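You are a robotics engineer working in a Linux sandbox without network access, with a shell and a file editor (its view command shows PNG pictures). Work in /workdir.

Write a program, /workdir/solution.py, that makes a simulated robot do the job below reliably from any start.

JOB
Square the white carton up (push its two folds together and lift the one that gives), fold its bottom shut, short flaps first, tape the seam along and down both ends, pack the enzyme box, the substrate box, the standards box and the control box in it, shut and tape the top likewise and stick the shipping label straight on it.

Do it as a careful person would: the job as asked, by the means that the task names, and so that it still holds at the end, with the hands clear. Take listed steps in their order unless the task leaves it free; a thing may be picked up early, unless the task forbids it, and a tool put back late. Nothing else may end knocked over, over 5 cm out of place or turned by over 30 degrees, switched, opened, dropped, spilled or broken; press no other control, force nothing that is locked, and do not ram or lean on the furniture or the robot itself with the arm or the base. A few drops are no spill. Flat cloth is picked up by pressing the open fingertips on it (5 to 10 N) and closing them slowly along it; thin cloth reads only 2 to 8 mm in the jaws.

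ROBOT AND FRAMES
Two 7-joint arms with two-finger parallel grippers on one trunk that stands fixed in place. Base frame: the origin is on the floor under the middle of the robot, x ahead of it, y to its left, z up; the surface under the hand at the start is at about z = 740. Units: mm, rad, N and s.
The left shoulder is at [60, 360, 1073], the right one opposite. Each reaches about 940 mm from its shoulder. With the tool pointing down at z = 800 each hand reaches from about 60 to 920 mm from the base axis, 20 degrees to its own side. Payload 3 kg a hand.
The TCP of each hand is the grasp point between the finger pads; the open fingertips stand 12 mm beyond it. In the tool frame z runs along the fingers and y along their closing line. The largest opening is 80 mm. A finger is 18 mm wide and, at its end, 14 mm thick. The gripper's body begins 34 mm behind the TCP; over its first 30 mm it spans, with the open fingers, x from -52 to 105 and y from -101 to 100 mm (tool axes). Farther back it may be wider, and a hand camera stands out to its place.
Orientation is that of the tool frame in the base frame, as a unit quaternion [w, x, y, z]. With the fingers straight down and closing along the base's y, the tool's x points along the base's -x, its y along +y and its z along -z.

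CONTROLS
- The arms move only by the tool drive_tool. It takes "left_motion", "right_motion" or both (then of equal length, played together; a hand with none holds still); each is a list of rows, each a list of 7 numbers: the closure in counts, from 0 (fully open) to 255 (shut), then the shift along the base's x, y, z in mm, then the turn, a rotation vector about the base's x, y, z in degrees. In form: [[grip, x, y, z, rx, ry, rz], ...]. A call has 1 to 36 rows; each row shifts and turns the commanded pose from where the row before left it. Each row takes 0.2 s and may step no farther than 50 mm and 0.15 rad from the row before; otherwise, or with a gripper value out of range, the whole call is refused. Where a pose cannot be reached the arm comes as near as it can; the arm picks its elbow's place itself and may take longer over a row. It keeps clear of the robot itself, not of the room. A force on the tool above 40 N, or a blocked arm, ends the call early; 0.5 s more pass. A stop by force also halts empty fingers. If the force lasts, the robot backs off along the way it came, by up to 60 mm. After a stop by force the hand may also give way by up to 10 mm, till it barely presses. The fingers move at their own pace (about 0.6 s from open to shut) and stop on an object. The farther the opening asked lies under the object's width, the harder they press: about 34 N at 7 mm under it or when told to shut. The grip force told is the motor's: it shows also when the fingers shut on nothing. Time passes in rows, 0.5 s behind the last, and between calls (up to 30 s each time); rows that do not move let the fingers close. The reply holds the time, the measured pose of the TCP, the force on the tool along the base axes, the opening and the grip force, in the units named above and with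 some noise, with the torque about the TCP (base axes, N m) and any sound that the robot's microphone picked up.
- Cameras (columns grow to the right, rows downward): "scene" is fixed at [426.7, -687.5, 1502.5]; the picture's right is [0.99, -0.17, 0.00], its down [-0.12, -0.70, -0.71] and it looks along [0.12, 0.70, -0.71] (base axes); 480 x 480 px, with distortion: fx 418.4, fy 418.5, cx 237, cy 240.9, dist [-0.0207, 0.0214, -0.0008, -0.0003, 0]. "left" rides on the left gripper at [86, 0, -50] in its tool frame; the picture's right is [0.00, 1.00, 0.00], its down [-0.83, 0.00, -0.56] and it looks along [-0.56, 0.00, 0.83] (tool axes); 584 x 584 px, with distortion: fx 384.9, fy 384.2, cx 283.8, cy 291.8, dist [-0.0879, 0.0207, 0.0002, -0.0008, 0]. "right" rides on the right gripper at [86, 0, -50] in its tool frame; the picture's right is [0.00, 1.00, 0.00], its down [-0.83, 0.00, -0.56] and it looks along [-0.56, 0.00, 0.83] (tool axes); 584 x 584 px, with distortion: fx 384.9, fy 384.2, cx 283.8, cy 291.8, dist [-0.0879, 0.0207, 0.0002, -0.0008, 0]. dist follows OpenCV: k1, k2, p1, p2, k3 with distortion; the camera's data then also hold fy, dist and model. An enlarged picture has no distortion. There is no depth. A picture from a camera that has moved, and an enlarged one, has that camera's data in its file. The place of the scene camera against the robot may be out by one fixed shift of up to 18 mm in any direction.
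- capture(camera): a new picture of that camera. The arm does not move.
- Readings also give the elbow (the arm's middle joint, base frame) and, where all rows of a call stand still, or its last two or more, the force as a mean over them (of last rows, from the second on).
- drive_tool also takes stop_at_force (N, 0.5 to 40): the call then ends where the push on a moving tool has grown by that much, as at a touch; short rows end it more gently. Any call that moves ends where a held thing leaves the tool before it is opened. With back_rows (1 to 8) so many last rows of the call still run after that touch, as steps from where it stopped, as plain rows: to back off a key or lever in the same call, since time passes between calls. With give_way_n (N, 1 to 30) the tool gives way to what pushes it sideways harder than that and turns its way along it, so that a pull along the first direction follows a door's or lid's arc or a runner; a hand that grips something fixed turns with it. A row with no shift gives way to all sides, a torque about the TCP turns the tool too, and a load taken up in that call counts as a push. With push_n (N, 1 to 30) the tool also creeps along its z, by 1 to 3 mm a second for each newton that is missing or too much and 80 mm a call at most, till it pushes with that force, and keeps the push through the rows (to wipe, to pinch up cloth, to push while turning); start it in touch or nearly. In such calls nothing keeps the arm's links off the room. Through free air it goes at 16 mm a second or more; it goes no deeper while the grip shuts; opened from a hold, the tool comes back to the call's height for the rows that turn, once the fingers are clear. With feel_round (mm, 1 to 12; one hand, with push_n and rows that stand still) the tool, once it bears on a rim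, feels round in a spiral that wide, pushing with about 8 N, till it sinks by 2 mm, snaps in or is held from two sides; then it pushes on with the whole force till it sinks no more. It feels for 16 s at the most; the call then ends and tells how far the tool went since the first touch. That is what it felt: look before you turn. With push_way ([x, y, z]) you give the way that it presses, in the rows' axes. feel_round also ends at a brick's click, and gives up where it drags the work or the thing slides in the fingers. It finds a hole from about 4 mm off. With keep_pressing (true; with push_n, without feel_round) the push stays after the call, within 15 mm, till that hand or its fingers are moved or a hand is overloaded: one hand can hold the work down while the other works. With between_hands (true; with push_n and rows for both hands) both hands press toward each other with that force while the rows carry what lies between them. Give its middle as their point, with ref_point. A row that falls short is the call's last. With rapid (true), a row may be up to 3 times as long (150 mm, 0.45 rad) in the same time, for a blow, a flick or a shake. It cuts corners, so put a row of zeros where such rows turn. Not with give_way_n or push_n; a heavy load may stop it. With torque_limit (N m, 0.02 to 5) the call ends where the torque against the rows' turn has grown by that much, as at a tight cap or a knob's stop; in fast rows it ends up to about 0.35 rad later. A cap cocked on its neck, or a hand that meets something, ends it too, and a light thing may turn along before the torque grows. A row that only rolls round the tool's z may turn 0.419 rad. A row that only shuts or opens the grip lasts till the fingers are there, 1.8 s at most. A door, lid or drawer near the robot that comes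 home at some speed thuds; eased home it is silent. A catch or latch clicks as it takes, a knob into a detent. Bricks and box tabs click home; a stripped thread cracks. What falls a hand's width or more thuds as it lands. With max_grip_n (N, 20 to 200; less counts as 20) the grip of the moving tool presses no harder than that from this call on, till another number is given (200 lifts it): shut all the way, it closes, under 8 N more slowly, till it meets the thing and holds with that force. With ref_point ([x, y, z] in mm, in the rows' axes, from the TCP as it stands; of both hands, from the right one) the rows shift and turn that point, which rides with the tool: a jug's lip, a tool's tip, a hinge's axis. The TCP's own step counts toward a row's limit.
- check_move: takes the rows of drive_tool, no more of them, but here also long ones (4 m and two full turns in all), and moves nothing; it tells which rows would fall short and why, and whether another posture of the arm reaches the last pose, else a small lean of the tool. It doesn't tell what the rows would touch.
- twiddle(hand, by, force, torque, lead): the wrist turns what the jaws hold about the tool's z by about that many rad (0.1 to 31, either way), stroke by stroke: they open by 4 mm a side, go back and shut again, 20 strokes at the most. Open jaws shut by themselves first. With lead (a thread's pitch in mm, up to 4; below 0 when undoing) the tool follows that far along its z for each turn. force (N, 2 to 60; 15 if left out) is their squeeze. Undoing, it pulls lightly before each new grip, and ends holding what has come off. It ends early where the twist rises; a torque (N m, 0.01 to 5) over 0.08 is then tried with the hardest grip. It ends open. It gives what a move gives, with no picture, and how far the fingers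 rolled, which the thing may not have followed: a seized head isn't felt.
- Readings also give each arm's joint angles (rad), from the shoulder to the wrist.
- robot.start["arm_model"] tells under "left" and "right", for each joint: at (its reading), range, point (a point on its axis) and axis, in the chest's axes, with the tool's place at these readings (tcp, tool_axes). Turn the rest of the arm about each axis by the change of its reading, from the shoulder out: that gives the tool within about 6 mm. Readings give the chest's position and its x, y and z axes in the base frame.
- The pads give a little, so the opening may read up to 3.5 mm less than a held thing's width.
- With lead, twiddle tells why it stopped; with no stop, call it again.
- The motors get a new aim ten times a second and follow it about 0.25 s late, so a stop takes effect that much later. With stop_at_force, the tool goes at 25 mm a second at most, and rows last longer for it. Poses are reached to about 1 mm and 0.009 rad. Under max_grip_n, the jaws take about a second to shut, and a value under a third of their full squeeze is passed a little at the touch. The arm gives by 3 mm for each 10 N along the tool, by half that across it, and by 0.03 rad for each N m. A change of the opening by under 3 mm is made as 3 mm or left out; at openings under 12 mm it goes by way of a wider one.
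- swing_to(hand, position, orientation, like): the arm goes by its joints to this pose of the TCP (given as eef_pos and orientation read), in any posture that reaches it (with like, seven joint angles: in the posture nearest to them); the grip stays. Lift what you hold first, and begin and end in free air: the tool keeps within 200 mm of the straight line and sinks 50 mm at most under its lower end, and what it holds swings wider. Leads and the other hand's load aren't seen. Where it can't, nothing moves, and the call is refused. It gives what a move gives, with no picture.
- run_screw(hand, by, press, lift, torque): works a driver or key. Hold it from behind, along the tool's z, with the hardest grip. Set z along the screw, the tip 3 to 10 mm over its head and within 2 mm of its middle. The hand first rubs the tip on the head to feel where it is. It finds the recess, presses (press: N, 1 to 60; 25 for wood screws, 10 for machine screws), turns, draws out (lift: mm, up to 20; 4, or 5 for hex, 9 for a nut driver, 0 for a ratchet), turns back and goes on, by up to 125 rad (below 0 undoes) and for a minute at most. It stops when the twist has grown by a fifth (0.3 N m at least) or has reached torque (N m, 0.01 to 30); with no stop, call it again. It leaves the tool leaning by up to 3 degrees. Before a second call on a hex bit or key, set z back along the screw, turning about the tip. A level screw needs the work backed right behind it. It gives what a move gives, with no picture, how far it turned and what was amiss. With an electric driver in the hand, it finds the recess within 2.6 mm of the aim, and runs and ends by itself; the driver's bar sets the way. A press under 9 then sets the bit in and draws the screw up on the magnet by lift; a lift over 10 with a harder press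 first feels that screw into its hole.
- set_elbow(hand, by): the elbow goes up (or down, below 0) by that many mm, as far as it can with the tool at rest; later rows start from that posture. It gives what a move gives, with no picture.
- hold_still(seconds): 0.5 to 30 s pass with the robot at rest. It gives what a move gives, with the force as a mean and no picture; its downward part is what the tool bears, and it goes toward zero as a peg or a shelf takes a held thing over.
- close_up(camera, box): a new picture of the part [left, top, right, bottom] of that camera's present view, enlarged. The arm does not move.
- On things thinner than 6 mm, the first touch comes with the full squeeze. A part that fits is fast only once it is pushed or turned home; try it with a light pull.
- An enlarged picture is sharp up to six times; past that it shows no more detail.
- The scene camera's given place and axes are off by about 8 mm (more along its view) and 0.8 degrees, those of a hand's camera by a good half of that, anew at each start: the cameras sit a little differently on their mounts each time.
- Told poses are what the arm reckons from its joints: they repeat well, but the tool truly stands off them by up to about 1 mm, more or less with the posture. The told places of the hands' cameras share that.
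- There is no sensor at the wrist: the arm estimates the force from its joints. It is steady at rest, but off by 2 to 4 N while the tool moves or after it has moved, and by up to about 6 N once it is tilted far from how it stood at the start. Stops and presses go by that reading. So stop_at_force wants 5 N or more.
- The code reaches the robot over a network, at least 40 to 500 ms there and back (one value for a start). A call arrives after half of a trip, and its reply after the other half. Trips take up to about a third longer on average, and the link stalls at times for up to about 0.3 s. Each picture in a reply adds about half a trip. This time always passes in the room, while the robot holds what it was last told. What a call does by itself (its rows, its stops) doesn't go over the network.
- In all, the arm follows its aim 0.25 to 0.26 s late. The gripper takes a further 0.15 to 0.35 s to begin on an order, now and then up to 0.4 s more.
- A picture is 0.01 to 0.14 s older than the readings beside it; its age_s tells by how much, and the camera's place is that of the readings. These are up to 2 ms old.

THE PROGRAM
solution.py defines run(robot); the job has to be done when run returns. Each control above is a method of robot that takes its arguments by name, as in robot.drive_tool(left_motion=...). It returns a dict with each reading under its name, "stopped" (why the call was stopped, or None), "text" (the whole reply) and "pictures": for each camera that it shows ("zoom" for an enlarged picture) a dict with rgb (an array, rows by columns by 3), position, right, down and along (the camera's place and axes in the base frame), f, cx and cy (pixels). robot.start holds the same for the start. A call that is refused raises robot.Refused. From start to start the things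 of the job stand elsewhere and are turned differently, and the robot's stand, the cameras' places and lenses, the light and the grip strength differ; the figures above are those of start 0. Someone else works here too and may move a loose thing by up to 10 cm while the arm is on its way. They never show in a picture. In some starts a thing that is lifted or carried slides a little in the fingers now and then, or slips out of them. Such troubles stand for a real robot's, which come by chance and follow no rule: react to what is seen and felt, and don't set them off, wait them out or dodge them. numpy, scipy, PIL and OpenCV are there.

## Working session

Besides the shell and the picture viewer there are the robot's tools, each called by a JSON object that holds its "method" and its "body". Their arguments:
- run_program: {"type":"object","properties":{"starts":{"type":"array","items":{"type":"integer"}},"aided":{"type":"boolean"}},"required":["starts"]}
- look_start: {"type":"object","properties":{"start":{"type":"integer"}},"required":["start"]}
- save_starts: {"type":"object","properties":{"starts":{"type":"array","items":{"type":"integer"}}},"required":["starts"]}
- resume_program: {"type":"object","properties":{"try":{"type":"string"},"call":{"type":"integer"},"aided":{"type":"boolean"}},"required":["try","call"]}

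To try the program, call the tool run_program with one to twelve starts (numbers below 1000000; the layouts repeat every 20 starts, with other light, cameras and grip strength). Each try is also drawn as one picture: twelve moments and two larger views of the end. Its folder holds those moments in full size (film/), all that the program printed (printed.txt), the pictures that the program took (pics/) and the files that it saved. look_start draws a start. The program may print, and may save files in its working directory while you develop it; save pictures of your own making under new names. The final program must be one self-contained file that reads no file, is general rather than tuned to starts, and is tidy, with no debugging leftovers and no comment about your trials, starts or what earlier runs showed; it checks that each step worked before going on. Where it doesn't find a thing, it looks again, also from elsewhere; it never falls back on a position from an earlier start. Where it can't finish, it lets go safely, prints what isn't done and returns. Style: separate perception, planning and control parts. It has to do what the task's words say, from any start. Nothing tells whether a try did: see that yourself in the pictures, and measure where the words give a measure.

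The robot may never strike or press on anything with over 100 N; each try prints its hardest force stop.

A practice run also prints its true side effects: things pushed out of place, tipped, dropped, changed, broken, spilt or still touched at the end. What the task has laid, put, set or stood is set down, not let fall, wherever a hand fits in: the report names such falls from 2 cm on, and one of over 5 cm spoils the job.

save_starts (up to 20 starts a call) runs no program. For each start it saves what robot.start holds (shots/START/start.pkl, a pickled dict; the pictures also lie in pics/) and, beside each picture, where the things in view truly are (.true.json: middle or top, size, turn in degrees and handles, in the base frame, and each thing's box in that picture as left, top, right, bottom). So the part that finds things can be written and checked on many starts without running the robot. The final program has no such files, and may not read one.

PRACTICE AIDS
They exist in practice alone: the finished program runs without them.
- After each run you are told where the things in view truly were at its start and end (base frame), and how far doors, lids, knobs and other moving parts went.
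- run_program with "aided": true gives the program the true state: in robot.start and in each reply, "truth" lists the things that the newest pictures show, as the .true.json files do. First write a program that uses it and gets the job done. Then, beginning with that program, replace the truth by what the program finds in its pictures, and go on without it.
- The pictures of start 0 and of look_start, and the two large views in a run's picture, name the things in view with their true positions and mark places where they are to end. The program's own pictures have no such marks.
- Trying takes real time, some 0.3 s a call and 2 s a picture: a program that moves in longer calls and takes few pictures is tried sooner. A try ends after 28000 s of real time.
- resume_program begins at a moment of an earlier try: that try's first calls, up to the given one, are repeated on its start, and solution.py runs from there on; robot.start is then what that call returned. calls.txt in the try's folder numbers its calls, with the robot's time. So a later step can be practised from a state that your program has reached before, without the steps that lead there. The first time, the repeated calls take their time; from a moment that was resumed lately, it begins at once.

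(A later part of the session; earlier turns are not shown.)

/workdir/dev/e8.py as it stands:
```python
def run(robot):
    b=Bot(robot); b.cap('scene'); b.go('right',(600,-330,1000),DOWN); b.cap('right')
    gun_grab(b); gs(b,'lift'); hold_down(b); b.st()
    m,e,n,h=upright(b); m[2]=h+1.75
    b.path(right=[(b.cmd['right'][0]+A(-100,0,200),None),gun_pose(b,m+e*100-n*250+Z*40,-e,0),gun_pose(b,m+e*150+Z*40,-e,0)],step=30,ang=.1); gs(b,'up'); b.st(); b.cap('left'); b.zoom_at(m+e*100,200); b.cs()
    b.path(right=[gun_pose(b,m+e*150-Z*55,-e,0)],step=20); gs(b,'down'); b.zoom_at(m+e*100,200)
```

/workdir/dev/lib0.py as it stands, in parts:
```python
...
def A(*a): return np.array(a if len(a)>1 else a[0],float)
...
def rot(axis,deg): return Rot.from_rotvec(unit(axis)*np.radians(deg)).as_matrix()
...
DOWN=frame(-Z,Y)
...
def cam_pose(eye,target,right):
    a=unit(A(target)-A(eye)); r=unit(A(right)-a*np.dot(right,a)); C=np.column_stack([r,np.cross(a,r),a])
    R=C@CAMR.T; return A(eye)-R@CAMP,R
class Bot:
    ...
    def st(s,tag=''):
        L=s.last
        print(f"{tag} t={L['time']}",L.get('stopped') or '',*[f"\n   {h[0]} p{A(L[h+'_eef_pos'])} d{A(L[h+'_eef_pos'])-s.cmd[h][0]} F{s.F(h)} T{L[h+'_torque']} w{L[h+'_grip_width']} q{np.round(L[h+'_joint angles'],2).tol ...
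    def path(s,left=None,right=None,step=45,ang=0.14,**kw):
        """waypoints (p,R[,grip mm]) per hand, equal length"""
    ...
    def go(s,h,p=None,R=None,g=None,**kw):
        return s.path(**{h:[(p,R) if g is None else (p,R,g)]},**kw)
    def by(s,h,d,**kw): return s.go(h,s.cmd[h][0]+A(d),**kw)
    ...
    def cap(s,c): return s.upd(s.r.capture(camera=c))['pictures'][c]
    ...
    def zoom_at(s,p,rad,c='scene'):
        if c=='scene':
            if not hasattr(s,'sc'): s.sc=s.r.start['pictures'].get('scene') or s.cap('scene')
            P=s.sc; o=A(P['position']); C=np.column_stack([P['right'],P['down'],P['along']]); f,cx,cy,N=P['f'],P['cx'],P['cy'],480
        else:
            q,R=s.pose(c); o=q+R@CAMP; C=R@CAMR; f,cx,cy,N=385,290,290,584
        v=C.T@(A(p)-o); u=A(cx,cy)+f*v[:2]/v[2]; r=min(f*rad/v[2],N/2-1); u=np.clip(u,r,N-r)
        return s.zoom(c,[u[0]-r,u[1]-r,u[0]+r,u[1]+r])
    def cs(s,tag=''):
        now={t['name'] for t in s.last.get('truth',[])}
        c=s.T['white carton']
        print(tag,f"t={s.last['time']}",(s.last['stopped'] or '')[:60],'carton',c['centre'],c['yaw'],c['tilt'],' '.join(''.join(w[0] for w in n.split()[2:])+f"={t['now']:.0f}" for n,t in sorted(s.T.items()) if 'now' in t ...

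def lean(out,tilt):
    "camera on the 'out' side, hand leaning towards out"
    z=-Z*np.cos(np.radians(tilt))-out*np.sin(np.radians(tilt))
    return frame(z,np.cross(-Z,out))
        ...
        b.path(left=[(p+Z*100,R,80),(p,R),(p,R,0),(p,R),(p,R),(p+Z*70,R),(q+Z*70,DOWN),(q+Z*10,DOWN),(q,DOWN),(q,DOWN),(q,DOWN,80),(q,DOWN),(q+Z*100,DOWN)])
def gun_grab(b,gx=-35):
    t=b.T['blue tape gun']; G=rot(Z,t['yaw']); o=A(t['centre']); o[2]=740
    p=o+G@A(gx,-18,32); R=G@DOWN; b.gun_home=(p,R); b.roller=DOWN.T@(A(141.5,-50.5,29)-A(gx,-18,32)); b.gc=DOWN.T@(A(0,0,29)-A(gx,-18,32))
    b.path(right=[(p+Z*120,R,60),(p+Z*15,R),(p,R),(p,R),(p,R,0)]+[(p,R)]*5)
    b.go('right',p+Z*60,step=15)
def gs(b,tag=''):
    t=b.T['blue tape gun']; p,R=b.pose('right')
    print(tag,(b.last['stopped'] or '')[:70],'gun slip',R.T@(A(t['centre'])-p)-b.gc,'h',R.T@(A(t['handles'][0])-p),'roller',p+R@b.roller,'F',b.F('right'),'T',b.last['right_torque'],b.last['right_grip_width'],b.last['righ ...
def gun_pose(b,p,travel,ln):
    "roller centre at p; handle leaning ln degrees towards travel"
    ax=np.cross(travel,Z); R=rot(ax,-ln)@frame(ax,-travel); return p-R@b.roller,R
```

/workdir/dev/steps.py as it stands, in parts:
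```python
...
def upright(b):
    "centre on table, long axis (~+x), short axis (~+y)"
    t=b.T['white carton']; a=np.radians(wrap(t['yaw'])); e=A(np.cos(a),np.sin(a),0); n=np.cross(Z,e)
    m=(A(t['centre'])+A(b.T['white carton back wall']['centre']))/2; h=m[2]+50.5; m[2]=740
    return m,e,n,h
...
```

```bash
cd /workdir && python - <<'E'
s=open('dev/lib0.py').read()
a=s.index("def gun_grab"); c=s.index("def gs(")
s=s[:a]+'''def gun_grab(b,gx=-35):
    t=b.T['blue tape gun']; G=rot(Z,t['yaw']); o=A(t['centre']); o[2]=740
    p=o+G@A(gx,-18,32); R=G@DOWN
    b.path(right=[(p+Z*120,R,60),(p+Z*30,R)]); b.go('right',p,step=3,stop_at_force=8); b.st('at gun'); b.zoom_at(p,100); b.cap('right')
    p=b.cmd['right'][0]; gz=p[2]-740; b.gun_home=(p,R); b.roller=DOWN.T@(A(141.5,-50.5,29)-A(gx,-18,gz)); b.gc=DOWN.T@(A(0,0,29)-A(gx,-18,gz))
    b.path(right=[(p,R,0)]*6)
    b.go('right',p+Z*60,step=15)
'''+s[c:]
open('dev/lib0.py','w').write(s)
E
./mk lib0.py steps.py e8.py
```

```text
(no output)
```

{"method": "resume_program", "body": {"try": "018_start12", "call": 103, "aided": true}}

```text
start 12: the program ran to its end; ended at 312 s after 17 calls; force stops 0; side effects: kit carton back bottom is still touched; kit carton front bottom is still touched; tape gun is still touched; picture: runs/021_start12/film.png
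truly, at the start (base frame, mm): white carton middle [581.0, 90.0, 742.0], turned -93.0 degrees; enzyme box middle [472.0, 345.0, 758.0], turned 0.0 degrees; white carton inside top [537.0, 92.0, 828.0], turned -93.0 degrees; substrate box middle [620.0, 319.0, 759.0], turned 176.0 degrees; standards box middle [734.0, 297.0, 757.0], turned 45.0 degrees; control box middle [542.0, 499.0, 756.0], turned -172.0 degrees; white carton back top flap middle [666.0, -85.0, 752.0], turned to 0.0 degrees (shut 90.0, open 0.0); white carton back wall middle [572.0, -80.0, 752.0], turned to 178.0 degrees (shut 90.0, open 0.0); leaflet middle [885.0, -17.0, 873.0], turned -89.0 degrees; blue tape gun middle [664.0, -334.0, 769.0], turned 0.0 degrees; white carton left bottom flap middle [494.0, 130.0, 749.0], turned to 0.0 degrees (shut 90.0, open 0.0); white carton left wall middle [583.0, 125.0, 749.0], turned to 2.0 degrees (shut 90.0, open 0.0); white carton back bottom flap middle [478.0, -75.0, 752.0], turned to 0.0 degrees (shut 90.0, open 0.0); white carton front bottom flap middle [488.0, 95.0, 742.0], turned to 0.0 degrees (shut 90.0, open 0.0); white carton front top flap middle [675.0, 85.0, 742.0], turned to 0.0 degrees (shut 90.0, open 0.0); white carton left top flap middle [673.0, 120.0, 749.0], turned to 0.0 degrees (shut 90.0, open 0.0)
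truly, at the end (base frame, mm): white carton middle [540.0, 136.0, 876.0], turned -175.0 degrees; enzyme box middle [551.0, 520.0, 758.0], turned 0.0 degrees; white carton inside top [547.0, 49.0, 921.0], turned -175.0 degrees; substrate box middle [640.0, 520.0, 759.0], turned -180.0 degrees; standards box middle [729.0, 520.0, 757.0], turned 0.0 degrees; control box middle [460.0, 520.0, 756.0], turned -180.0 degrees; shipping label middle [581.0, -517.0, 815.0], turned -72.0 degrees; white carton right bottom flap middle [467.0, 42.0, 922.0], turned to 91.2 degrees (shut 90.0, open 0.0); blue tape gun middle [743.0, 67.0, 1014.0], turned 32.0 degrees; white carton right wall middle [423.0, 39.0, 876.0], turned to 88.6 degrees (shut 90.0, open 0.0); white carton front bottom flap middle [543.0, 92.0, 927.0], turned to 90.4 degrees (shut 90.0, open 0.0); white carton back bottom flap middle [546.0, 5.0, 927.0], turned to 90.3 degrees (shut 90.0, open 0.0); white carton back wall middle [550.0, -38.0, 876.0], turned to 91.4 degrees (shut 90.0, open 0.0); white carton left bottom flap middle [623.0, 56.0, 921.0], turned to 92.8 degrees (shut 90.0, open 0.0); white carton right top flap middle [424.0, 39.0, 786.0], turned to 0.2 degrees (shut 90.0, open 0.0); white carton left wall middle [666.0, 58.0, 876.0], turned to 88.6 degrees (shut 90.0, open 0.0)
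truly, parts that move: white carton back top flap turns from 90 (shut) to 0 (open) degrees: 0 at the start, -1.4 to 0 on the way, -1.4 at the end; white carton back wall turns from 90 (shut) to 0 (open) degrees: 178 at the start, 91.3 to 178 on the way, 91.4 at the end; white carton left bottom flap turns from 90 (shut) to 0 (open) degrees: 0 at the start, 0 to 92.8 on the way, 92.8 at the end; white carton left wall turns from 90 (shut) to 0 (open) degrees: 2 at the start, 2 to 88.7 on the way, 88.6 at the end; white carton back bottom flap turns from 90 (shut) to 0 (open) degrees: 0 at the start, 0 to 90.3 on the way, 90.3 at the end; white carton front bottom flap turns from 90 (shut) to 0 (open) degrees: 0 at the start, 0 to 90.4 on the way, 90.4 at the end; white carton front top flap turns from 90 (shut) to 0 (open) degrees: 0 at the start, 0 to 0.8 on the way, 0.7 at the end; white carton left top flap turns from 90 (shut) to 0 (open) degrees: 0 at the start, -0.1 to 0 on the way, -0.1 at the end
STOP stopped in row 10 (right hand): the force on the tool changed by as much as was asked; the commanded pose now lies on the row's line, as far along as the tool got ('right', array([ 629.5, -351.3,  780.4]))
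at gun t=287.7 stopped in row 10 (right hand): the force on the tool changed by as much as was asked; the commanded pose now lies on the row's line, as far along as the tool got 
   l p[ 528.9  270.3 1048.9] d[0.  0.1 0.1] F[ 0.1 -1.6 -0.2] T[0.09, 0.09, -0.07] w69.8 q[-0.48, -0.19, 0.43, 2.39, 0.9, 1.12, -2.05] 
   r p[ 629.5 -351.3  780.4] d[0. 0. 0.] F[-0.5  0.   1.5] T[-0.19, 0.08, -0.01] w60.2 q[0.44, 0.62, -0.4, 2.1, 0.47, 0.51, -0.3]
lift  gun slip [-0.7 -1.1  0.1] h [57.3 -0.1 12.5] roller [ 804.8 -383.4  826.7] F [-0.1 -0.9 -4.3] T [-0.14, 0.3, -0.01] 22.0 34.5 []
held t=300.1  carton [540.0, 135.0, 876.0] -175.0 90 bbf=90 fbf=90 lw=89 rbf=90 rw=89 FL [-0.6  1.7 23.8] FR [-1.4 -0.4 -4.9]
 t=300.1  
   l p[472.   48.4 943. ] d[ 0.5 -0.5  7.8] F[-0.6  1.7 23.8] T[-0.27, 0.56, 0.01] w43.0 q[-0.9, -0.77, 1.66, 2.43, 0.95, 0.6, 0.15] 
   r p[ 628.8 -351.4  840.3] d[-0.7 -0.1 -0.1] F[-1.4 -0.4 -4.9] T[-0.09, 0.22, 0.0] w22.0 q[0.5, 0.48, -0.47, 2.13, 0.37, 0.62, -0.24]
up  gun slip [-0.5 -0.8  0.1] h [58.6 -0.3 12.3] roller [694.1  62.2 968.8] F [-1.9 -0.2 -2.9] T [-0.21, 0.06, -0.18] 22.0 33.5 []
 t=309.1  
   l p[472.1  48.6 943. ] d[ 0.6 -0.3  7.8] F[-2.2  0.5 22.4] T[-0.21, 0.42, 0.07] w43.0 q[-0.9, -0.76, 1.66, 2.43, 0.95, 0.6, 0.15] 
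   r p[ 726.6   53.  1145.4] d[-1.2 -0.   0.7] F[-1.9 -0.2 -2.9] T[-0.21, 0.06, -0.18] w22.0 q[0.55, 0.67, -0.33, 1.38, 1.84, 1.48, 1.12]
 t=309.1  carton [540.0, 136.0, 876.0] -175.0 90 bbf=90 fbf=90 ftf=1 lw=89 rbf=91 rw=89 FL [-2.2  0.5 22.4] FR [-1.9 -0.2 -2.9]
down  gun slip [-0.3 -0.4  0.4] h [57.7 -0.1 13. ] roller [693.5  63.4 873.7] F [-1.3  0.3 -3.9] T [0.01, 0.07, -0.14] 22.0 34.3 []
```

```bash
cd /workdir && F='zoom|right' N=4 ./v 4 400; tail -3 runs/021*/calls.txt
```

```text
118 309.6 s close_up
119 311.4 s drive_tool
120 311.6 s close_up
```

View /workdir/tmp/m1.jpg

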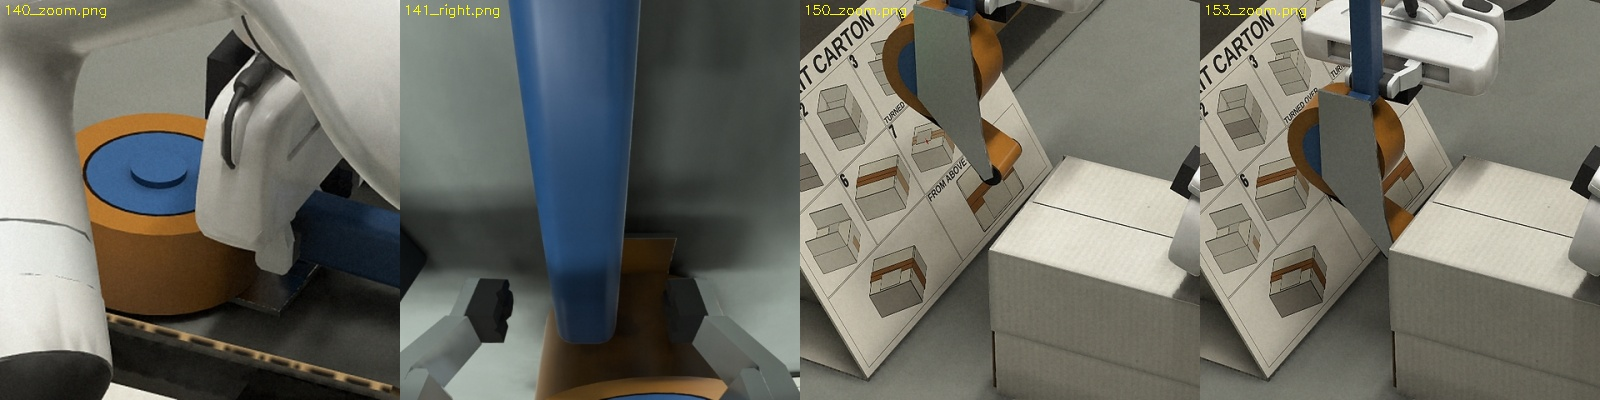

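```bash
cd /workdir && cat > dev/e9.py <<'E'
sn=lambda a:np.sin(np.radians(a)); cs_=lambda a:np.cos(np.radians(a))
def run(robot):
    b=Bot(robot); b.cap('scene'); gx,gz=-35,40.4
    b.roller=DOWN.T@(A(141.5,-50.5,29)-A(gx,-18,gz)); b.gc=DOWN.T@(A(0,0,29)-A(gx,-18,gz))
    m,e,n,h=upright(b); m[2]=h+1.75
    G=lambda x,z,l=0:gun_pose(b,m+e*x+Z*z,-e,l)
    for x in (138,135,132,129,126): b.path(right=[G(x,-55)]*3,step=3); gs(b,x)
    print(b.last['text']); print(list(b.T))
    b.path(right=[G(128,-25)],step=4); gs(b,'up'); b.zoom_at(m+e*120,100)
    b.path(right=[G(128,0)],step=4); gs(b,'up')
    b.path(right=[G(121+9*cs_(a),9*sn(a)) for a in range(0,91,15)],step=4); gs(b,'edge'); b.zoom_at(m+e*120,100)
    b.path(right=[G(80,9)],step=5); gs(b,'top');b.path(right=[G(50,9,-10)],step=5); gs(b,'top'); b.zoom_at(m+e*120,100); b.cs(); print(b.last['text']); print(list(b.T))
E
./mk lib0.py steps.py e9.py
```

```text
(no output)
```

{"method": "resume_program", "body": {"try": "021_start12", "call": 120, "aided": true}}

```text
start 12: the program ran to its end; ended at 331 s after 15 calls; force stops 0; side effects: kit carton back bottom is still touched; kit carton front bottom is still touched; tape gun is still touched; picture: runs/022_start12/film.png
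truly, at the start (base frame, mm): white carton middle [581.0, 90.0, 742.0], turned -93.0 degrees; enzyme box middle [472.0, 345.0, 758.0], turned 0.0 degrees; white carton inside top [537.0, 92.0, 828.0], turned -93.0 degrees; substrate box middle [620.0, 319.0, 759.0], turned 176.0 degrees; standards box middle [734.0, 297.0, 757.0], turned 45.0 degrees; control box middle [542.0, 499.0, 756.0], turned -172.0 degrees; white carton back top flap middle [666.0, -85.0, 752.0], turned to 0.0 degrees (shut 90.0, open 0.0); white carton back wall middle [572.0, -80.0, 752.0], turned to 178.0 degrees (shut 90.0, open 0.0); leaflet middle [885.0, -17.0, 873.0], turned -89.0 degrees; blue tape gun middle [664.0, -334.0, 769.0], turned 0.0 degrees; white carton left bottom flap middle [494.0, 130.0, 749.0], turned to 0.0 degrees (shut 90.0, open 0.0); white carton left wall middle [583.0, 125.0, 749.0], turned to 2.0 degrees (shut 90.0, open 0.0); white carton back bottom flap middle [478.0, -75.0, 752.0], turned to 0.0 degrees (shut 90.0, open 0.0); white carton front bottom flap middle [488.0, 95.0, 742.0], turned to 0.0 degrees (shut 90.0, open 0.0); white carton front top flap middle [675.0, 85.0, 742.0], turned to 0.0 degrees (shut 90.0, open 0.0); white carton left top flap middle [673.0, 120.0, 749.0], turned to 0.0 degrees (shut 90.0, open 0.0)
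truly, at the end (base frame, mm): white carton middle [540.0, 136.0, 876.0], turned -175.0 degrees; enzyme box middle [551.0, 520.0, 758.0], turned 0.0 degrees; white carton inside top [547.0, 49.0, 921.0], turned -175.0 degrees; substrate box middle [640.0, 520.0, 759.0], turned -180.0 degrees; standards box middle [729.0, 520.0, 757.0], turned 0.0 degrees; control box middle [460.0, 520.0, 756.0], turned -180.0 degrees; shipping label middle [581.0, -517.0, 815.0], turned -72.0 degrees; white carton right bottom flap middle [466.0, 42.0, 922.0], turned to 91.4 degrees (shut 90.0, open 0.0); blue tape gun middle [668.0, 61.0, 1070.0], turned -175.0 degrees; white carton right wall middle [423.0, 39.0, 876.0], turned to 88.6 degrees (shut 90.0, open 0.0); white carton front bottom flap middle [543.0, 93.0, 927.0], turned to 90.4 degrees (shut 90.0, open 0.0); white carton back bottom flap middle [546.0, 5.0, 927.0], turned to 90.4 degrees (shut 90.0, open 0.0); white carton back wall middle [550.0, -38.0, 876.0], turned to 91.4 degrees (shut 90.0, open 0.0); white carton left bottom flap middle [623.0, 56.0, 921.0], turned to 92.8 degrees (shut 90.0, open 0.0); white carton right top flap middle [424.0, 39.0, 786.0], turned to 0.2 degrees (shut 90.0, open 0.0); white carton front top flap middle [540.0, 135.0, 783.0], turned to 0.7 degrees (shut 90.0, open 0.0)
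truly, parts that move: white carton back top flap turns from 90 (shut) to 0 (open) degrees: 0 at the start, -1.4 to 0.2 on the way, 0.1 at the end; white carton back wall turns from 90 (shut) to 0 (open) degrees: 178 at the start, 91.3 to 178 on the way, 91.4 at the end; white carton left bottom flap turns from 90 (shut) to 0 (open) degrees: 0 at the start, 0 to 92.8 on the way, 92.8 at the end; white carton left wall turns from 90 (shut) to 0 (open) degrees: 2 at the start, 2 to 88.7 on the way, 88.6 at the end; white carton back bottom flap turns from 90 (shut) to 0 (open) degrees: 0 at the start, 0 to 90.4 on the way, 90.4 at the end; white carton front bottom flap turns from 90 (shut) to 0 (open) degrees: 0 at the start, 0 to 90.4 on the way, 90.4 at the end; white carton front top flap turns from 90 (shut) to 0 (open) degrees: 0 at the start, 0 to 0.8 on the way, 0.7 at the end; white carton left top flap turns from 90 (shut) to 0 (open) degrees: 0 at the start, -0.1 to 0 on the way, -0.1 at the end
, [-0.0001, 0.0, 1.0]]
['white carton', 'enzyme box', 'white carton inside', 'substrate box', 'standards box', 'control box', 'white carton right bottom flap', 'blue tape gun', 'white carton right wall', 'white carton front bottom flap', 'white carton back bottom flap', 'white carton back wall', 'white carton left bottom flap', 'white carton right top flap', 'white carton left wall', 'white carton front top flap', 'shipping label']
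up  gun slip [-0.1 -0.6  0.4] h [58.4 -0.2 12.2] roller [679.1  59.2 903.4] F [ 4.  -0.8 -5.4] T [0.07, -0.92, -0.27] 22.0 34.0 ['heard: rip']
up  gun slip [-0.7  0.1  1. ] h [57.6 -0.3 12.2] roller [677.2  60.1 930.4] F [ 3.  -0.4 -1.9] T [-0.02, -0.7, -0.18] 22.0 33.6 ['heard: rip, rip']
edge  gun slip [ 0.  -0.1  0.8] h [58.1  0.2 12.2] roller [666.6  60.6 940.2] F [ 1.5 -0.5  2.2] T [-0.11, -0.13, -0.12] 22.0 34.9 []
top  gun slip [-0.2 -0.3  0.8] h [57.8  0.2 12. ] roller [624.5  56.4 940.9] F [ 0.9 -0.1  5. ] T [-0.07, 0.21, 0.04] 22.0 34.2 ['heard: rip']
top  gun slip [-0.9 -1.1  0.9] h [57.7  0.4 11.8] roller [593.   54.3 940.8] F [-0.4  0.4  5.2] T [-0.14, 0.36, -0.01] 22.0 34.0 ['heard: rip']
 t=330.3  carton [540.0, 136.0, 876.0] -175.0 90 bbf=90 fbf=90 ftf=1 lbf=93 rbf=91 rw=89 FL [-0.6  0.6 22.1] FR [-0.4  0.4  5.2]
time: 330.3
left_eef_pos: [471.9, 48.6, 942.7]
left_orientation: [0.175, -0.035, 0.984, 0.006]
left_ft_force: [-0.6, 0.6, 22.1]
left_torque: [-0.18, 0.45, 0.02]
left_grip_width: 43.2
left_gripper_force: 0.0
left_joint angles: [-0.897, -0.764, 1.658, 2.428, 0.951, 0.597, 0.152]
left_elbow: [-15.0, 134.1, 1296.0]
right_eef_pos: [658.1, 47.6, 1108.3]
right_orientation: [0.565, -0.522, -0.474, -0.429]
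right_ft_force: [-0.4, 0.4, 5.2]
right_torque: [-0.14, 0.36, -0.01]
right_grip_width: 22.0
right_gripper_force: 34.0
right_joint angles: [0.604, 0.501, -0.319, 1.716, 1.834, 1.473, 1.138]
right_elbow: [256.0, -255.9, 1313.2]
right joints allow a turn about the tool's z of: [0.873, -4.712]
chest position: [-0.5, -0.0, 1073.0]
chest axes: [[1.0, 0.0, 0.0004], [0.0, 1.0, 0.0], [-0.0004, 0.0, 1.0]]
heard: rip
['white carton', 'enzyme box', 'white carton inside', 'substrate box', 'standards box', 'control box', 'white carton right bottom flap', 'blue tape gun', 'white carton right wall', 'white carton front bottom flap', 'white carton back bottom flap', 'white carton back wall', 'white carton left bottom flap', 'white carton right top flap', 'white carton left wall', 'white carton front top flap', 'shipping label']
```

```bash
cd /workdir && F='zoom|right' N=4 ./v 3 480; ./p | grep "gun slip"
```

```text
138  gun slip [ 0.2 -0.7  0.9] h [58.3 -0.3 12.3] roller [684.   60.5 873.1] F [-1.6 -0.4 -4.7] T [-0.07, 0.09, -0.2] 22.0 34.3 []
135  gun slip [-0.6 -0.6  0.6] h [58.5 -0.2 13. ] roller [680.9  59.8 873.9] F [-0.4  0.2 -4.3] T [-0.04, -0.04, 0.0] 22.0 34.5 []
132  gun slip [-0.4 -0.8  0.2] h [57.9 -0.3 12.2] roller [680.8  60.6 874.1] F [ 1.7 -0.9 -3.3] T [-0.09, -0.46, -0.12] 22.0 33.0 []
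129  gun slip [-0.4 -0.7  1.2] h [58.  -0.4 12.1] roller [680.2  59.8 873.7] F [ 4.3  1.3 -3.2] T [-0.07, -0.67, -0.06] 22.0 33.9 []
126  gun slip [-0.7 -0.9  0.7] h [58.  -0.8 12.9] roller [679.5  59.7 873.6] F [ 5.9  0.7 -1.5] T [-0.08, -0.93, -0.16] 22.0 34.0 []
up  gun slip [-0.1 -0.6  0.4] h [58.4 -0.2 12.2] roller [679.1  59.2 903.4] F [ 4.  -0.8 -5.4] T [0.07, -0.92, -0.27] 22.0 34.0 ['heard: rip']
up  gun slip [-0.7  0.1  1. ] h [57.6 -0.3 12.2] roller [677.2  60.1 930.4] F [ 3.  -0.4 -1.9] T [-0.02, -0.7, -0.18] 22.0 33.6 ['heard: rip, rip']
edge  gun slip [ 0.  -0.1  0.8] h [58.1  0.2 12.2] roller [666.6  60.6 940.2] F [ 1.5 -0.5  2.2] T [-0.11, -0.13, -0.12] 22.0 34.9 []
top  gun slip [-0.2 -0.3  0.8] h [57.8  0.2 12. ] roller [624.5  56.4 940.9] F [ 0.9 -0.1  5. ] T [-0.07, 0.21, 0.04] 22.0 34.2 ['heard: rip']
top  gun slip [-0.9 -1.1  0.9] h [57.7  0.4 11.8] roller [593.   54.3 940.8] F [-0.4  0.4  5.2] T [-0.14, 0.36, -0.01] 22.0 34.0 ['heard: rip']
```

View /workdir/tmp/m1.jpg

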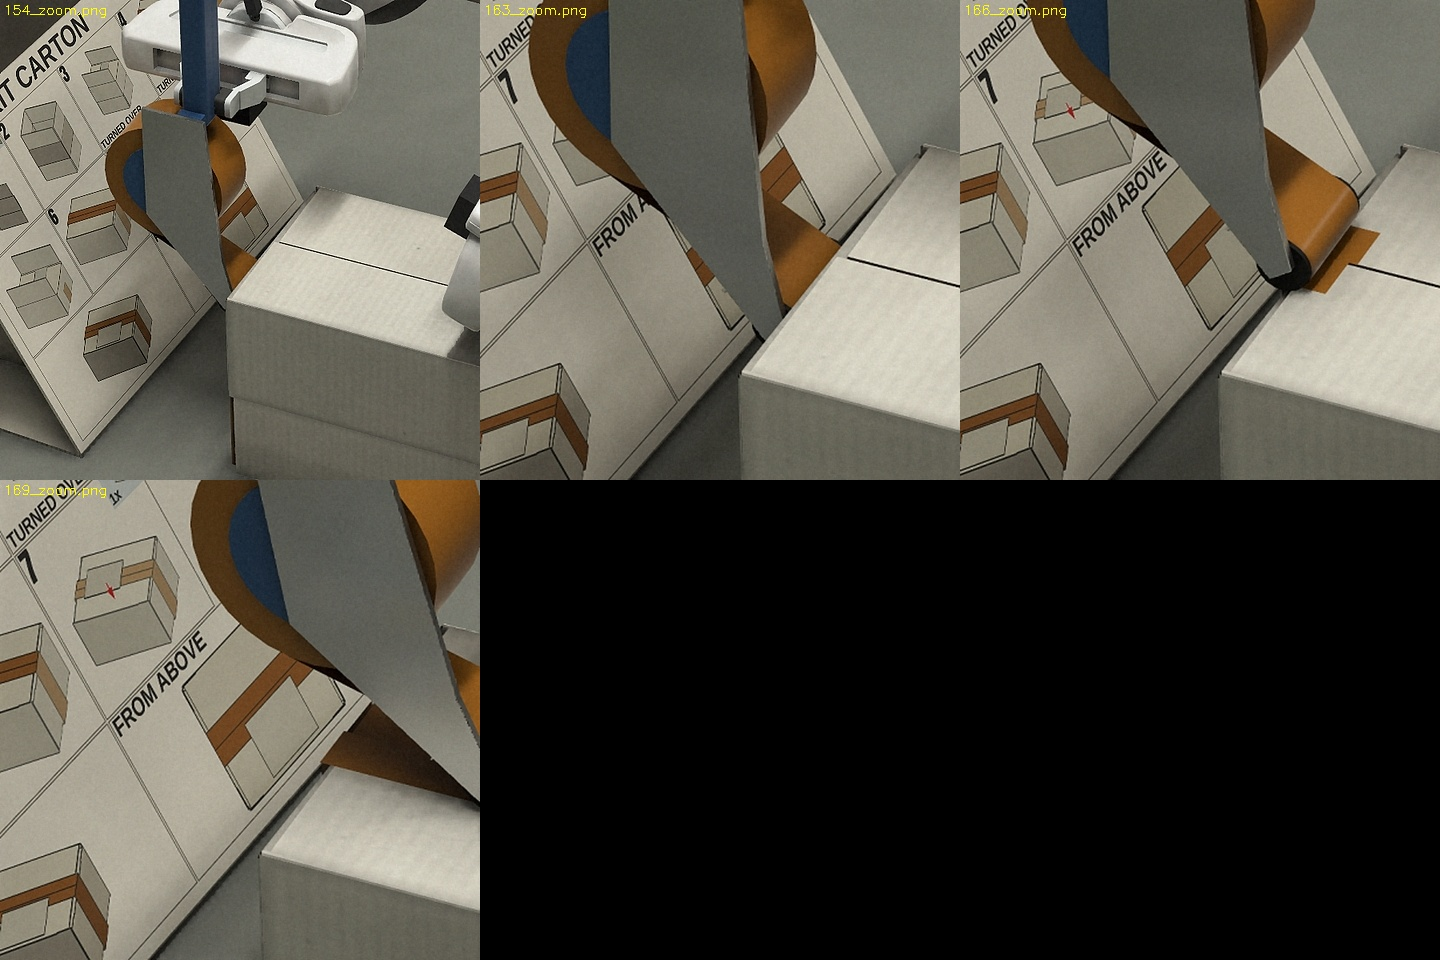

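```bash
cd /workdir && tail -1 runs/022*/calls.txt
cat > dev/e9.py <<'E'
sn=lambda a:np.sin(np.radians(a)); cs_=lambda a:np.cos(np.radians(a))
def run(robot):
    b=Bot(robot); b.cap('scene'); gx,gz=-35,40.4
    b.roller=DOWN.T@(A(141.5,-50.5,29)-A(gx,-18,gz)); b.gc=DOWN.T@(A(0,0,29)-A(gx,-18,gz))
    m,e,n,h=upright(b); m[2]=h+1.75
    G=lambda x,z,l=0:gun_pose(b,m+e*x+Z*z,-e,l)
    b.cmd['right']=G(50,9,-10); b.cmd['left']=(b.cmd['left'][0]-Z*7.7,b.cmd['left'][1])
    b.by('left',Z*30,step=5); b.cs('left up'); gs(b)
    R=lean(n,35); p=m+e*60+n*62+Z*5-R@A(4,0,7)
    b.path(left=[(b.cmd['left'][0]+n*160+Z*10,None),(p+n*80+Z*40,R,60),(p+Z*10,R)],step=25); b.go('left',p-Z*5,step=3); b.cs('left on'); b.zoom_at(m,180)
    b.path(right=[G(-60,9,10),G(-121,9,35)],step=8); gs(b,'end'); b.zoom_at(m,180)
    b.path(right=[G(-121-9*sn(a),9*cs_(a),35+a*.3) for a in range(0,91,15)],step=4); gs(b,'edge')
    b.path(right=[G(-131,-25,62)],step=4); gs(b,'wall')
    b.path(right=[G(-131,-72,62)],step=4); gs(b,'wall'); b.zoom_at(m-e*130-Z*40,100); b.st()
    for l in (52,46,42,38,34,30):
        b.path(right=[G(-131,-72,l)]*2,ang=.02); gs(b,l); b.cs()
    b.zoom_at(m-e*130-Z*40,100)
    b.path(right=[G(-180,-72,30)],step=5); gs(b,'off'); b.cs(); b.zoom_at(m-e*130-Z*40,100)
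E
./mk lib0.py steps.py e9.py
```

```text
135 330.5 s close_up
```

{"method": "resume_program", "body": {"try": "022_start12", "call": 135, "aided": true}}

```text
start 12: the program ran to its end; ended at 379 s after 22 calls; force stops 1, the hardest at 40 N; side effects: kit carton front bottom is still touched; tape gun is still touched; picture: runs/023_start12/film.png
truly, at the start (base frame, mm): white carton middle [581.0, 90.0, 742.0], turned -93.0 degrees; enzyme box middle [472.0, 345.0, 758.0], turned 0.0 degrees; white carton inside top [537.0, 92.0, 828.0], turned -93.0 degrees; substrate box middle [620.0, 319.0, 759.0], turned 176.0 degrees; standards box middle [734.0, 297.0, 757.0], turned 45.0 degrees; control box middle [542.0, 499.0, 756.0], turned -172.0 degrees; white carton back top flap middle [666.0, -85.0, 752.0], turned to 0.0 degrees (shut 90.0, open 0.0); white carton back wall middle [572.0, -80.0, 752.0], turned to 178.0 degrees (shut 90.0, open 0.0); leaflet middle [885.0, -17.0, 873.0], turned -89.0 degrees; blue tape gun middle [664.0, -334.0, 769.0], turned 0.0 degrees; white carton left bottom flap middle [494.0, 130.0, 749.0], turned to 0.0 degrees (shut 90.0, open 0.0); white carton left wall middle [583.0, 125.0, 749.0], turned to 2.0 degrees (shut 90.0, open 0.0); white carton back bottom flap middle [478.0, -75.0, 752.0], turned to 0.0 degrees (shut 90.0, open 0.0); white carton front bottom flap middle [488.0, 95.0, 742.0], turned to 0.0 degrees (shut 90.0, open 0.0); white carton front top flap middle [675.0, 85.0, 742.0], turned to 0.0 degrees (shut 90.0, open 0.0); white carton left top flap middle [673.0, 120.0, 749.0], turned to 0.0 degrees (shut 90.0, open 0.0)
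truly, at the end (base frame, mm): white carton middle [565.0, 146.0, 876.0], turned -169.0 degrees; enzyme box middle [551.0, 520.0, 758.0], turned 0.0 degrees; white carton inside top [582.0, 61.0, 921.0], turned -169.0 degrees; substrate box middle [640.0, 520.0, 759.0], turned -180.0 degrees; standards box middle [729.0, 520.0, 757.0], turned 0.0 degrees; control box middle [460.0, 520.0, 756.0], turned -180.0 degrees; shipping label middle [581.0, -517.0, 815.0], turned -72.0 degrees; white carton front bottom flap middle [574.0, 103.0, 927.0], turned to 90.3 degrees (shut 90.0, open 0.0); blue tape gun middle [336.0, 33.0, 1004.0], turned 14.0 degrees; white carton left bottom flap middle [660.0, 76.0, 921.0], turned to 92.7 degrees (shut 90.0, open 0.0); white carton back bottom flap middle [591.0, 18.0, 927.0], turned to 90.2 degrees (shut 90.0, open 0.0); white carton left wall middle [702.0, 84.0, 876.0], turned to 90.0 degrees (shut 90.0, open 0.0); white carton right bottom flap middle [505.0, 45.0, 922.0], turned to 91.1 degrees (shut 90.0, open 0.0); white carton front top flap middle [566.0, 145.0, 783.0], turned to 1.4 degrees (shut 90.0, open 0.0); white carton right wall middle [463.0, 37.0, 876.0], turned to 90.0 degrees (shut 90.0, open 0.0); white carton right top flap middle [463.0, 37.0, 786.0], turned to 0.2 degrees (shut 90.0, open 0.0)
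truly, parts that move: white carton back top flap turns from 90 (shut) to 0 (open) degrees: 0 at the start, 0 to 0 on the way, 0 at the end; white carton back wall turns from 90 (shut) to 0 (open) degrees: 178 at the start, 91.4 to 178 on the way, 91.4 at the end; white carton left bottom flap turns from 90 (shut) to 0 (open) degrees: 0 at the start, 0 to 92.8 on the way, 92.7 at the end; white carton left wall turns from 90 (shut) to 0 (open) degrees: 2 at the start, 2 to 90 on the way, 90 at the end; white carton back bottom flap turns from 90 (shut) to 0 (open) degrees: 0 at the start, 0 to 90.4 on the way, 90.2 at the end; white carton front bottom flap turns from 90 (shut) to 0 (open) degrees: 0 at the start, 0 to 90.4 on the way, 90.3 at the end; white carton front top flap turns from 90 (shut) to 0 (open) degrees: 0 at the start, 0 to 2.8 on the way, 1.4 at the end; white carton left top flap turns from 90 (shut) to 0 (open) degrees: 0 at the start, -0.1 to 0 on the way, -0.1 at the end
.95] 29.0 33.8 []
 t=362.1  
   l p[603.1 122.4 943.4] d[3.8 5.7 7.1] F[ 8.4  3.6 14.9] T[0.04, 0.28, -0.17] w58.5 q[-0.45, 0.34, 0.8, 2.2, 0.63, 0.55, -1.7] 
   r p[268.3  13.  977.1] d[-7.1 -1.   9.3] F[-27.8  -8.6  23.7] T[-0.04, -3.34, -0.95] w29.0 q[0.81, -0.08, -0.13, 2.89, 2.15, 1.39, -0.92]
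STOP stopped in row 9 (right hand): the force on the tool passed its limit at 40 N (the readings are from after the stop); the commanded pose is now the measured one ('right', array([285.8,  14.5, 994.2]))
52 stopped in row 9 (right hand): the force on the tool passed its limit  gun slip [-0.8 -3.5  2. ] h [58.7  4.2  5.9] roller [423.8  38.5 881.4] F [-1.3 -0.2 -4. ] T [-0.23, 0.26, -0.06] 23.0 33.8 []
 t=364.7 stopped in row 9 (right hand): the force on the tool passed  carton [566.0, 146.0, 876.0] -169.0 90 bbf=90 fbf=90 ftf=2 lbf=93 lw=90 rbf=92 rw=90 FL [ 2.5 -0.2  4. ] FR [-1.3 -0.2 -4. ]
46  gun slip [-0.4 -3.1  2.2] h [58.7  4.3  5.9] roller [413.2  37.5 857.8] F [-2.3 -0.2 -3.4] T [-0.18, 0.1, -0.25] 23.0 33.7 []
 t=368.4  carton [566.0, 146.0, 876.0] -169.0 90 bbf=90 fbf=90 ftf=2 lbf=93 lw=90 rbf=92 rw=90 FL [ 1.  -0.7  5.9] FR [-2.3 -0.2 -3.4]
42  gun slip [-1.  -3.8  2.4] h [58.3  4.7  5.7] roller [412.8  37.4 857.1] F [-2.3  0.3 -2.7] T [-0.14, 0.1, -0.14] 23.0 34.0 ['heard: snap']
 t=370.1  carton [566.0, 146.0, 876.0] -169.0 90 bbf=90 fbf=90 ftf=2 lbf=93 lw=90 rbf=92 rw=90 FL [0.7 0.2 6.3] FR [-2.3  0.3 -2.7]
38  gun slip [-1.2 -3.3  2.1] h [58.6  3.8  6.2] roller [413.1  36.9 857.3] F [-3.  -0.6 -3.1] T [-0.21, 0.13, -0.25] 23.0 33.6 []
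 t=371.8  carton [565.0, 146.0, 876.0] -169.0 90 bbf=90 fbf=90 ftf=2 lbf=93 lw=90 rbf=92 rw=90 FL [ 0.8 -0.6  5.6] FR [-3.  -0.6 -3.1]
34  gun slip [-1.1 -2.8  2. ] h [58.2  3.9  5.8] roller [412.6  37.3 856.8] F [-3.4 -0.8 -4.1] T [-0.18, 0.14, -0.29] 23.0 34.2 []
 t=373.5  carton [565.0, 146.0, 876.0] -169.0 90 bbf=90 fbf=90 ftf=1 lbf=93 lw=90 rbf=91 rw=90 FL [ 1.1 -0.3  5.1] FR [-3.4 -0.8 -4.1]
30  gun slip [-0.7 -1.6  1.7] h [57.7  2.4  6.6] roller [413.   37.1 857.6] F [-1.8  0.3 -3.7] T [-0.23, 0.09, -0.19] 22.5 34.3 []
 t=375.2  carton [565.0, 146.0, 876.0] -169.0 90 bbf=90 fbf=90 ftf=1 lbf=93 lw=90 rbf=91 rw=90 FL [0.7 0.  4.8] FR [-1.8  0.3 -3.7]
off  gun slip [-0.7 -1.5  1.9] h [58.5  3.   6.8] roller [363.9  32.9 857.6] F [-0.9 -0.4 -3.8] T [-0.02, 0.09, 0.02] 22.5 33.7 []
 t=378.3  carton [565.0, 146.0, 876.0] -169.0 90 bbf=90 fbf=90 ftf=1 lbf=93 lw=90 rbf=91 rw=90 FL [0.6 0.1 5. ] FR [-0.9 -0.4 -3.8]
```

```bash
cd /workdir && F='zoom' N=4 ./v 4 440; ./p | cut -c1-220 | head -12
```

```text
left up t=332.8  carton [540.0, 136.0, 876.0] -175.0 90 bbf=90 fbf=90 ftf=1 lbf=93 rbf=91 rw=89 FL [-1.6  1.2 -2.9] FR [-1.2 -0.1  5.3]
  gun slip [-0.2 -0.7  0.4] h [58.1 -0.5 12.3] roller [592.7  54.6 940.6] F [-1.2 -0.1  5.3] T [-0.09, 0.38, -0.06] 22.0 34.3 []
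left on t=339.7  carton [540.0, 136.0, 876.0] -175.0 90 bbf=90 fbf=90 ftf=1 lbf=93 lw=89 rbf=91 FL [-5.  -0.9 19.2] FR [-0.8  0.4  4.6]
end  gun slip [-0.6 -0.6  1. ] h [58.4 -0.2 12.1] roller [425.7  36.4 940.5] F [0.4 0.3 3.5] T [-0.17, -0.44, 0.03] 22.0 34.0 []
edge  gun slip [-0.3 -0.4  0.7] h [58.4  0.2 12.1] roller [415.8  36.5 934.2] F [-5.3 -0.5  5. ] T [-0.26, -0.54, -0.03] 22.0 34.5 []
wall  gun slip [3.  3.1 0.1] h [58.1 -6.6 13.7] roller [411.5  40.4 916.3] F [-22.4  -3.2  16.7] T [-0.08, -1.0, -0.01] 24.0 34.1 []
wall  gun slip [7.5 9.7 1.1] h [ 55.  -18.5   7.4] roller [419.5  37.  882.7] F [-27.8  -8.6  23.7] T [-0.04, -3.34, -0.95] 29.0 33.8 []
 t=362.1  
   l p[603.1 122.4 943.4] d[3.8 5.7 7.1] F[ 8.4  3.6 14.9] T[0.04, 0.28, -0.17] w58.5 q[-0.45, 0.34, 0.8, 2.2, 0.63, 0.55, -1.7] 
   r p[268.3  13.  977.1] d[-7.1 -1.   9.3] F[-27.8  -8.6  23.7] T[-0.04, -3.34, -0.95] w29.0 q[0.81, -0.08, -0.13, 2.89, 2.15, 1.39, -0.92]
STOP stopped in row 9 (right hand): the force on the tool passed its limit at 40 N (the readings are from after the stop); the commanded pose is now the measured one ('right', array([285.8,  14.5, 994.2]))
52 stopped in row 9 (right hand): the force on the tool passed its limit  gun slip [-0.8 -3.5  2. ] h [58.7  4.2  5.9] roller [423.8  38.5 881.4] F [-1.3 -0.2 -4. ] T [-0.23, 0.26, -0.06] 23.0 33.8 []
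```

View /workdir/tmp/m1.jpg

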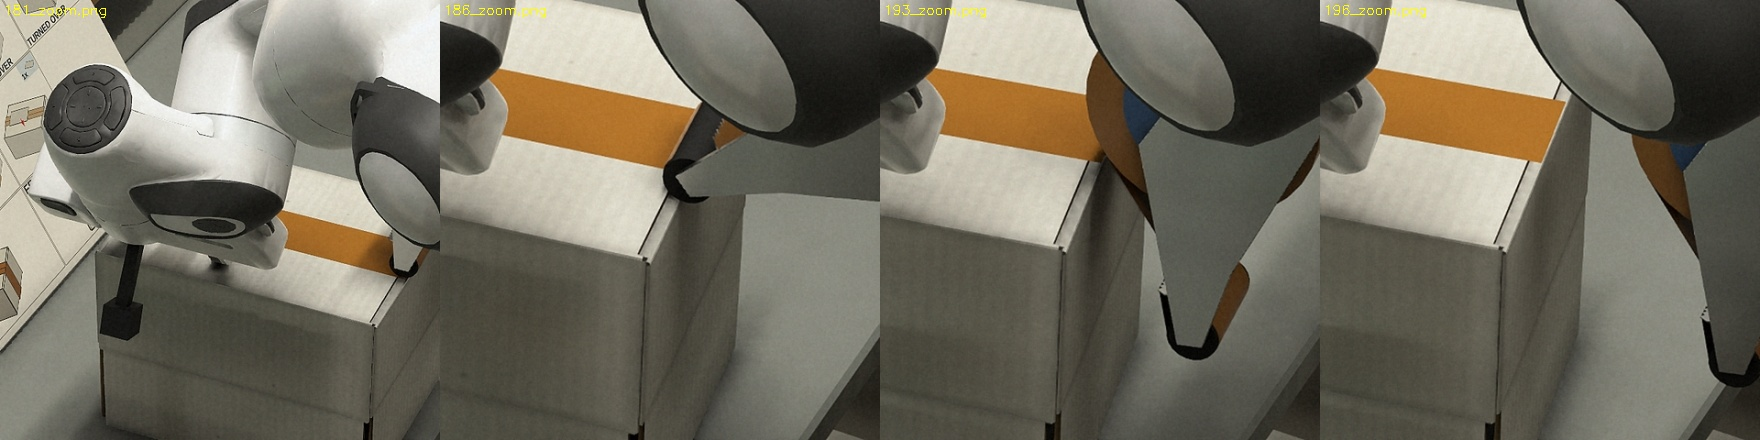

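```bash
cd /workdir && cat > dev/e9.py <<'E'
sn=lambda a:np.sin(np.radians(a)); cs_=lambda a:np.cos(np.radians(a))
def run(robot):
    b=Bot(robot); b.cap('scene'); gx,gz=-35,40.4
    b.roller=DOWN.T@(A(141.5,-50.5,29)-A(gx,-18,gz)); b.gc=DOWN.T@(A(0,0,29)-A(gx,-18,gz))
    m,e,n,h=upright(b); m[2]=h+1.75
    G=lambda x,z,l=0:gun_pose(b,m+e*x+Z*z,-e,l)
    b.cmd['right']=G(50,9,-10); b.cmd['left']=(b.cmd['left'][0]-Z*7.7,b.cmd['left'][1])
    b.by('left',Z*30,step=5)
    R=lean(n,35); p=m+e*60+n*62+Z*5-R@A(4,0,7)
    b.path(left=[(b.cmd['left'][0]+n*160+Z*10,None),(p+n*80+Z*40,R,60),(p+Z*10,R)],step=25); b.go('left',p-Z*5,step=3)
    b.path(right=[G(-60,9,10),G(-121,9,20)],step=8); gs(b,'end')
    for a,r,l in((30,9,30),(60,10,45),(90,12,55)):
        b.path(right=[G(-122-r*sn(a),r*cs_(a)-a/30,l)],step=3,ang=.05); gs(b,f'edge{a}')
    for z in (-15,-35,-60):
        b.path(right=[G(-132.5,z,55)],step=4); gs(b,'wall')
    b.zoom_at(m-e*130-Z*40,100)
    for l in (50,46,44,42,40,38):
        b.path(right=[G(-133,-60,l)]*2,ang=.02); gs(b,l)
        if 'snap' in b.last['text']: break
    b.zoom_at(m-e*130-Z*40,100)
    b.path(right=[G(-180,-60,40)],step=5); gs(b,'off'); b.cs()
    b.by('left',Z*30+n*30); b.by('left',Z*100+n*100)
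    b.path(right=[G(-180,60,30),(A(500,-300,1100),None),(A(629.5,-351.3,900),DOWN)],step=30,ang=.1); b.go('right',(629.5,-351.3,790),step=20); b.go('right',(629.5,-351.3,779),step=3); b.path(right=[(None,None,60)]*4); b.by('right',Z*200)
    b.go('right',*cam_pose(m-e*260+Z*140-n*50,m-e*120-Z*30,-n)); b.cap('right'); b.go('right',(500,-250,1150)); b.go('right',*cam_pose(m+e*200+Z*140-n*50,m+e*120-Z*30,n+e*.4)); b.cap('right'); b.cs()
E
./mk lib0.py steps.py e9.py
```

```text
(no output)
```

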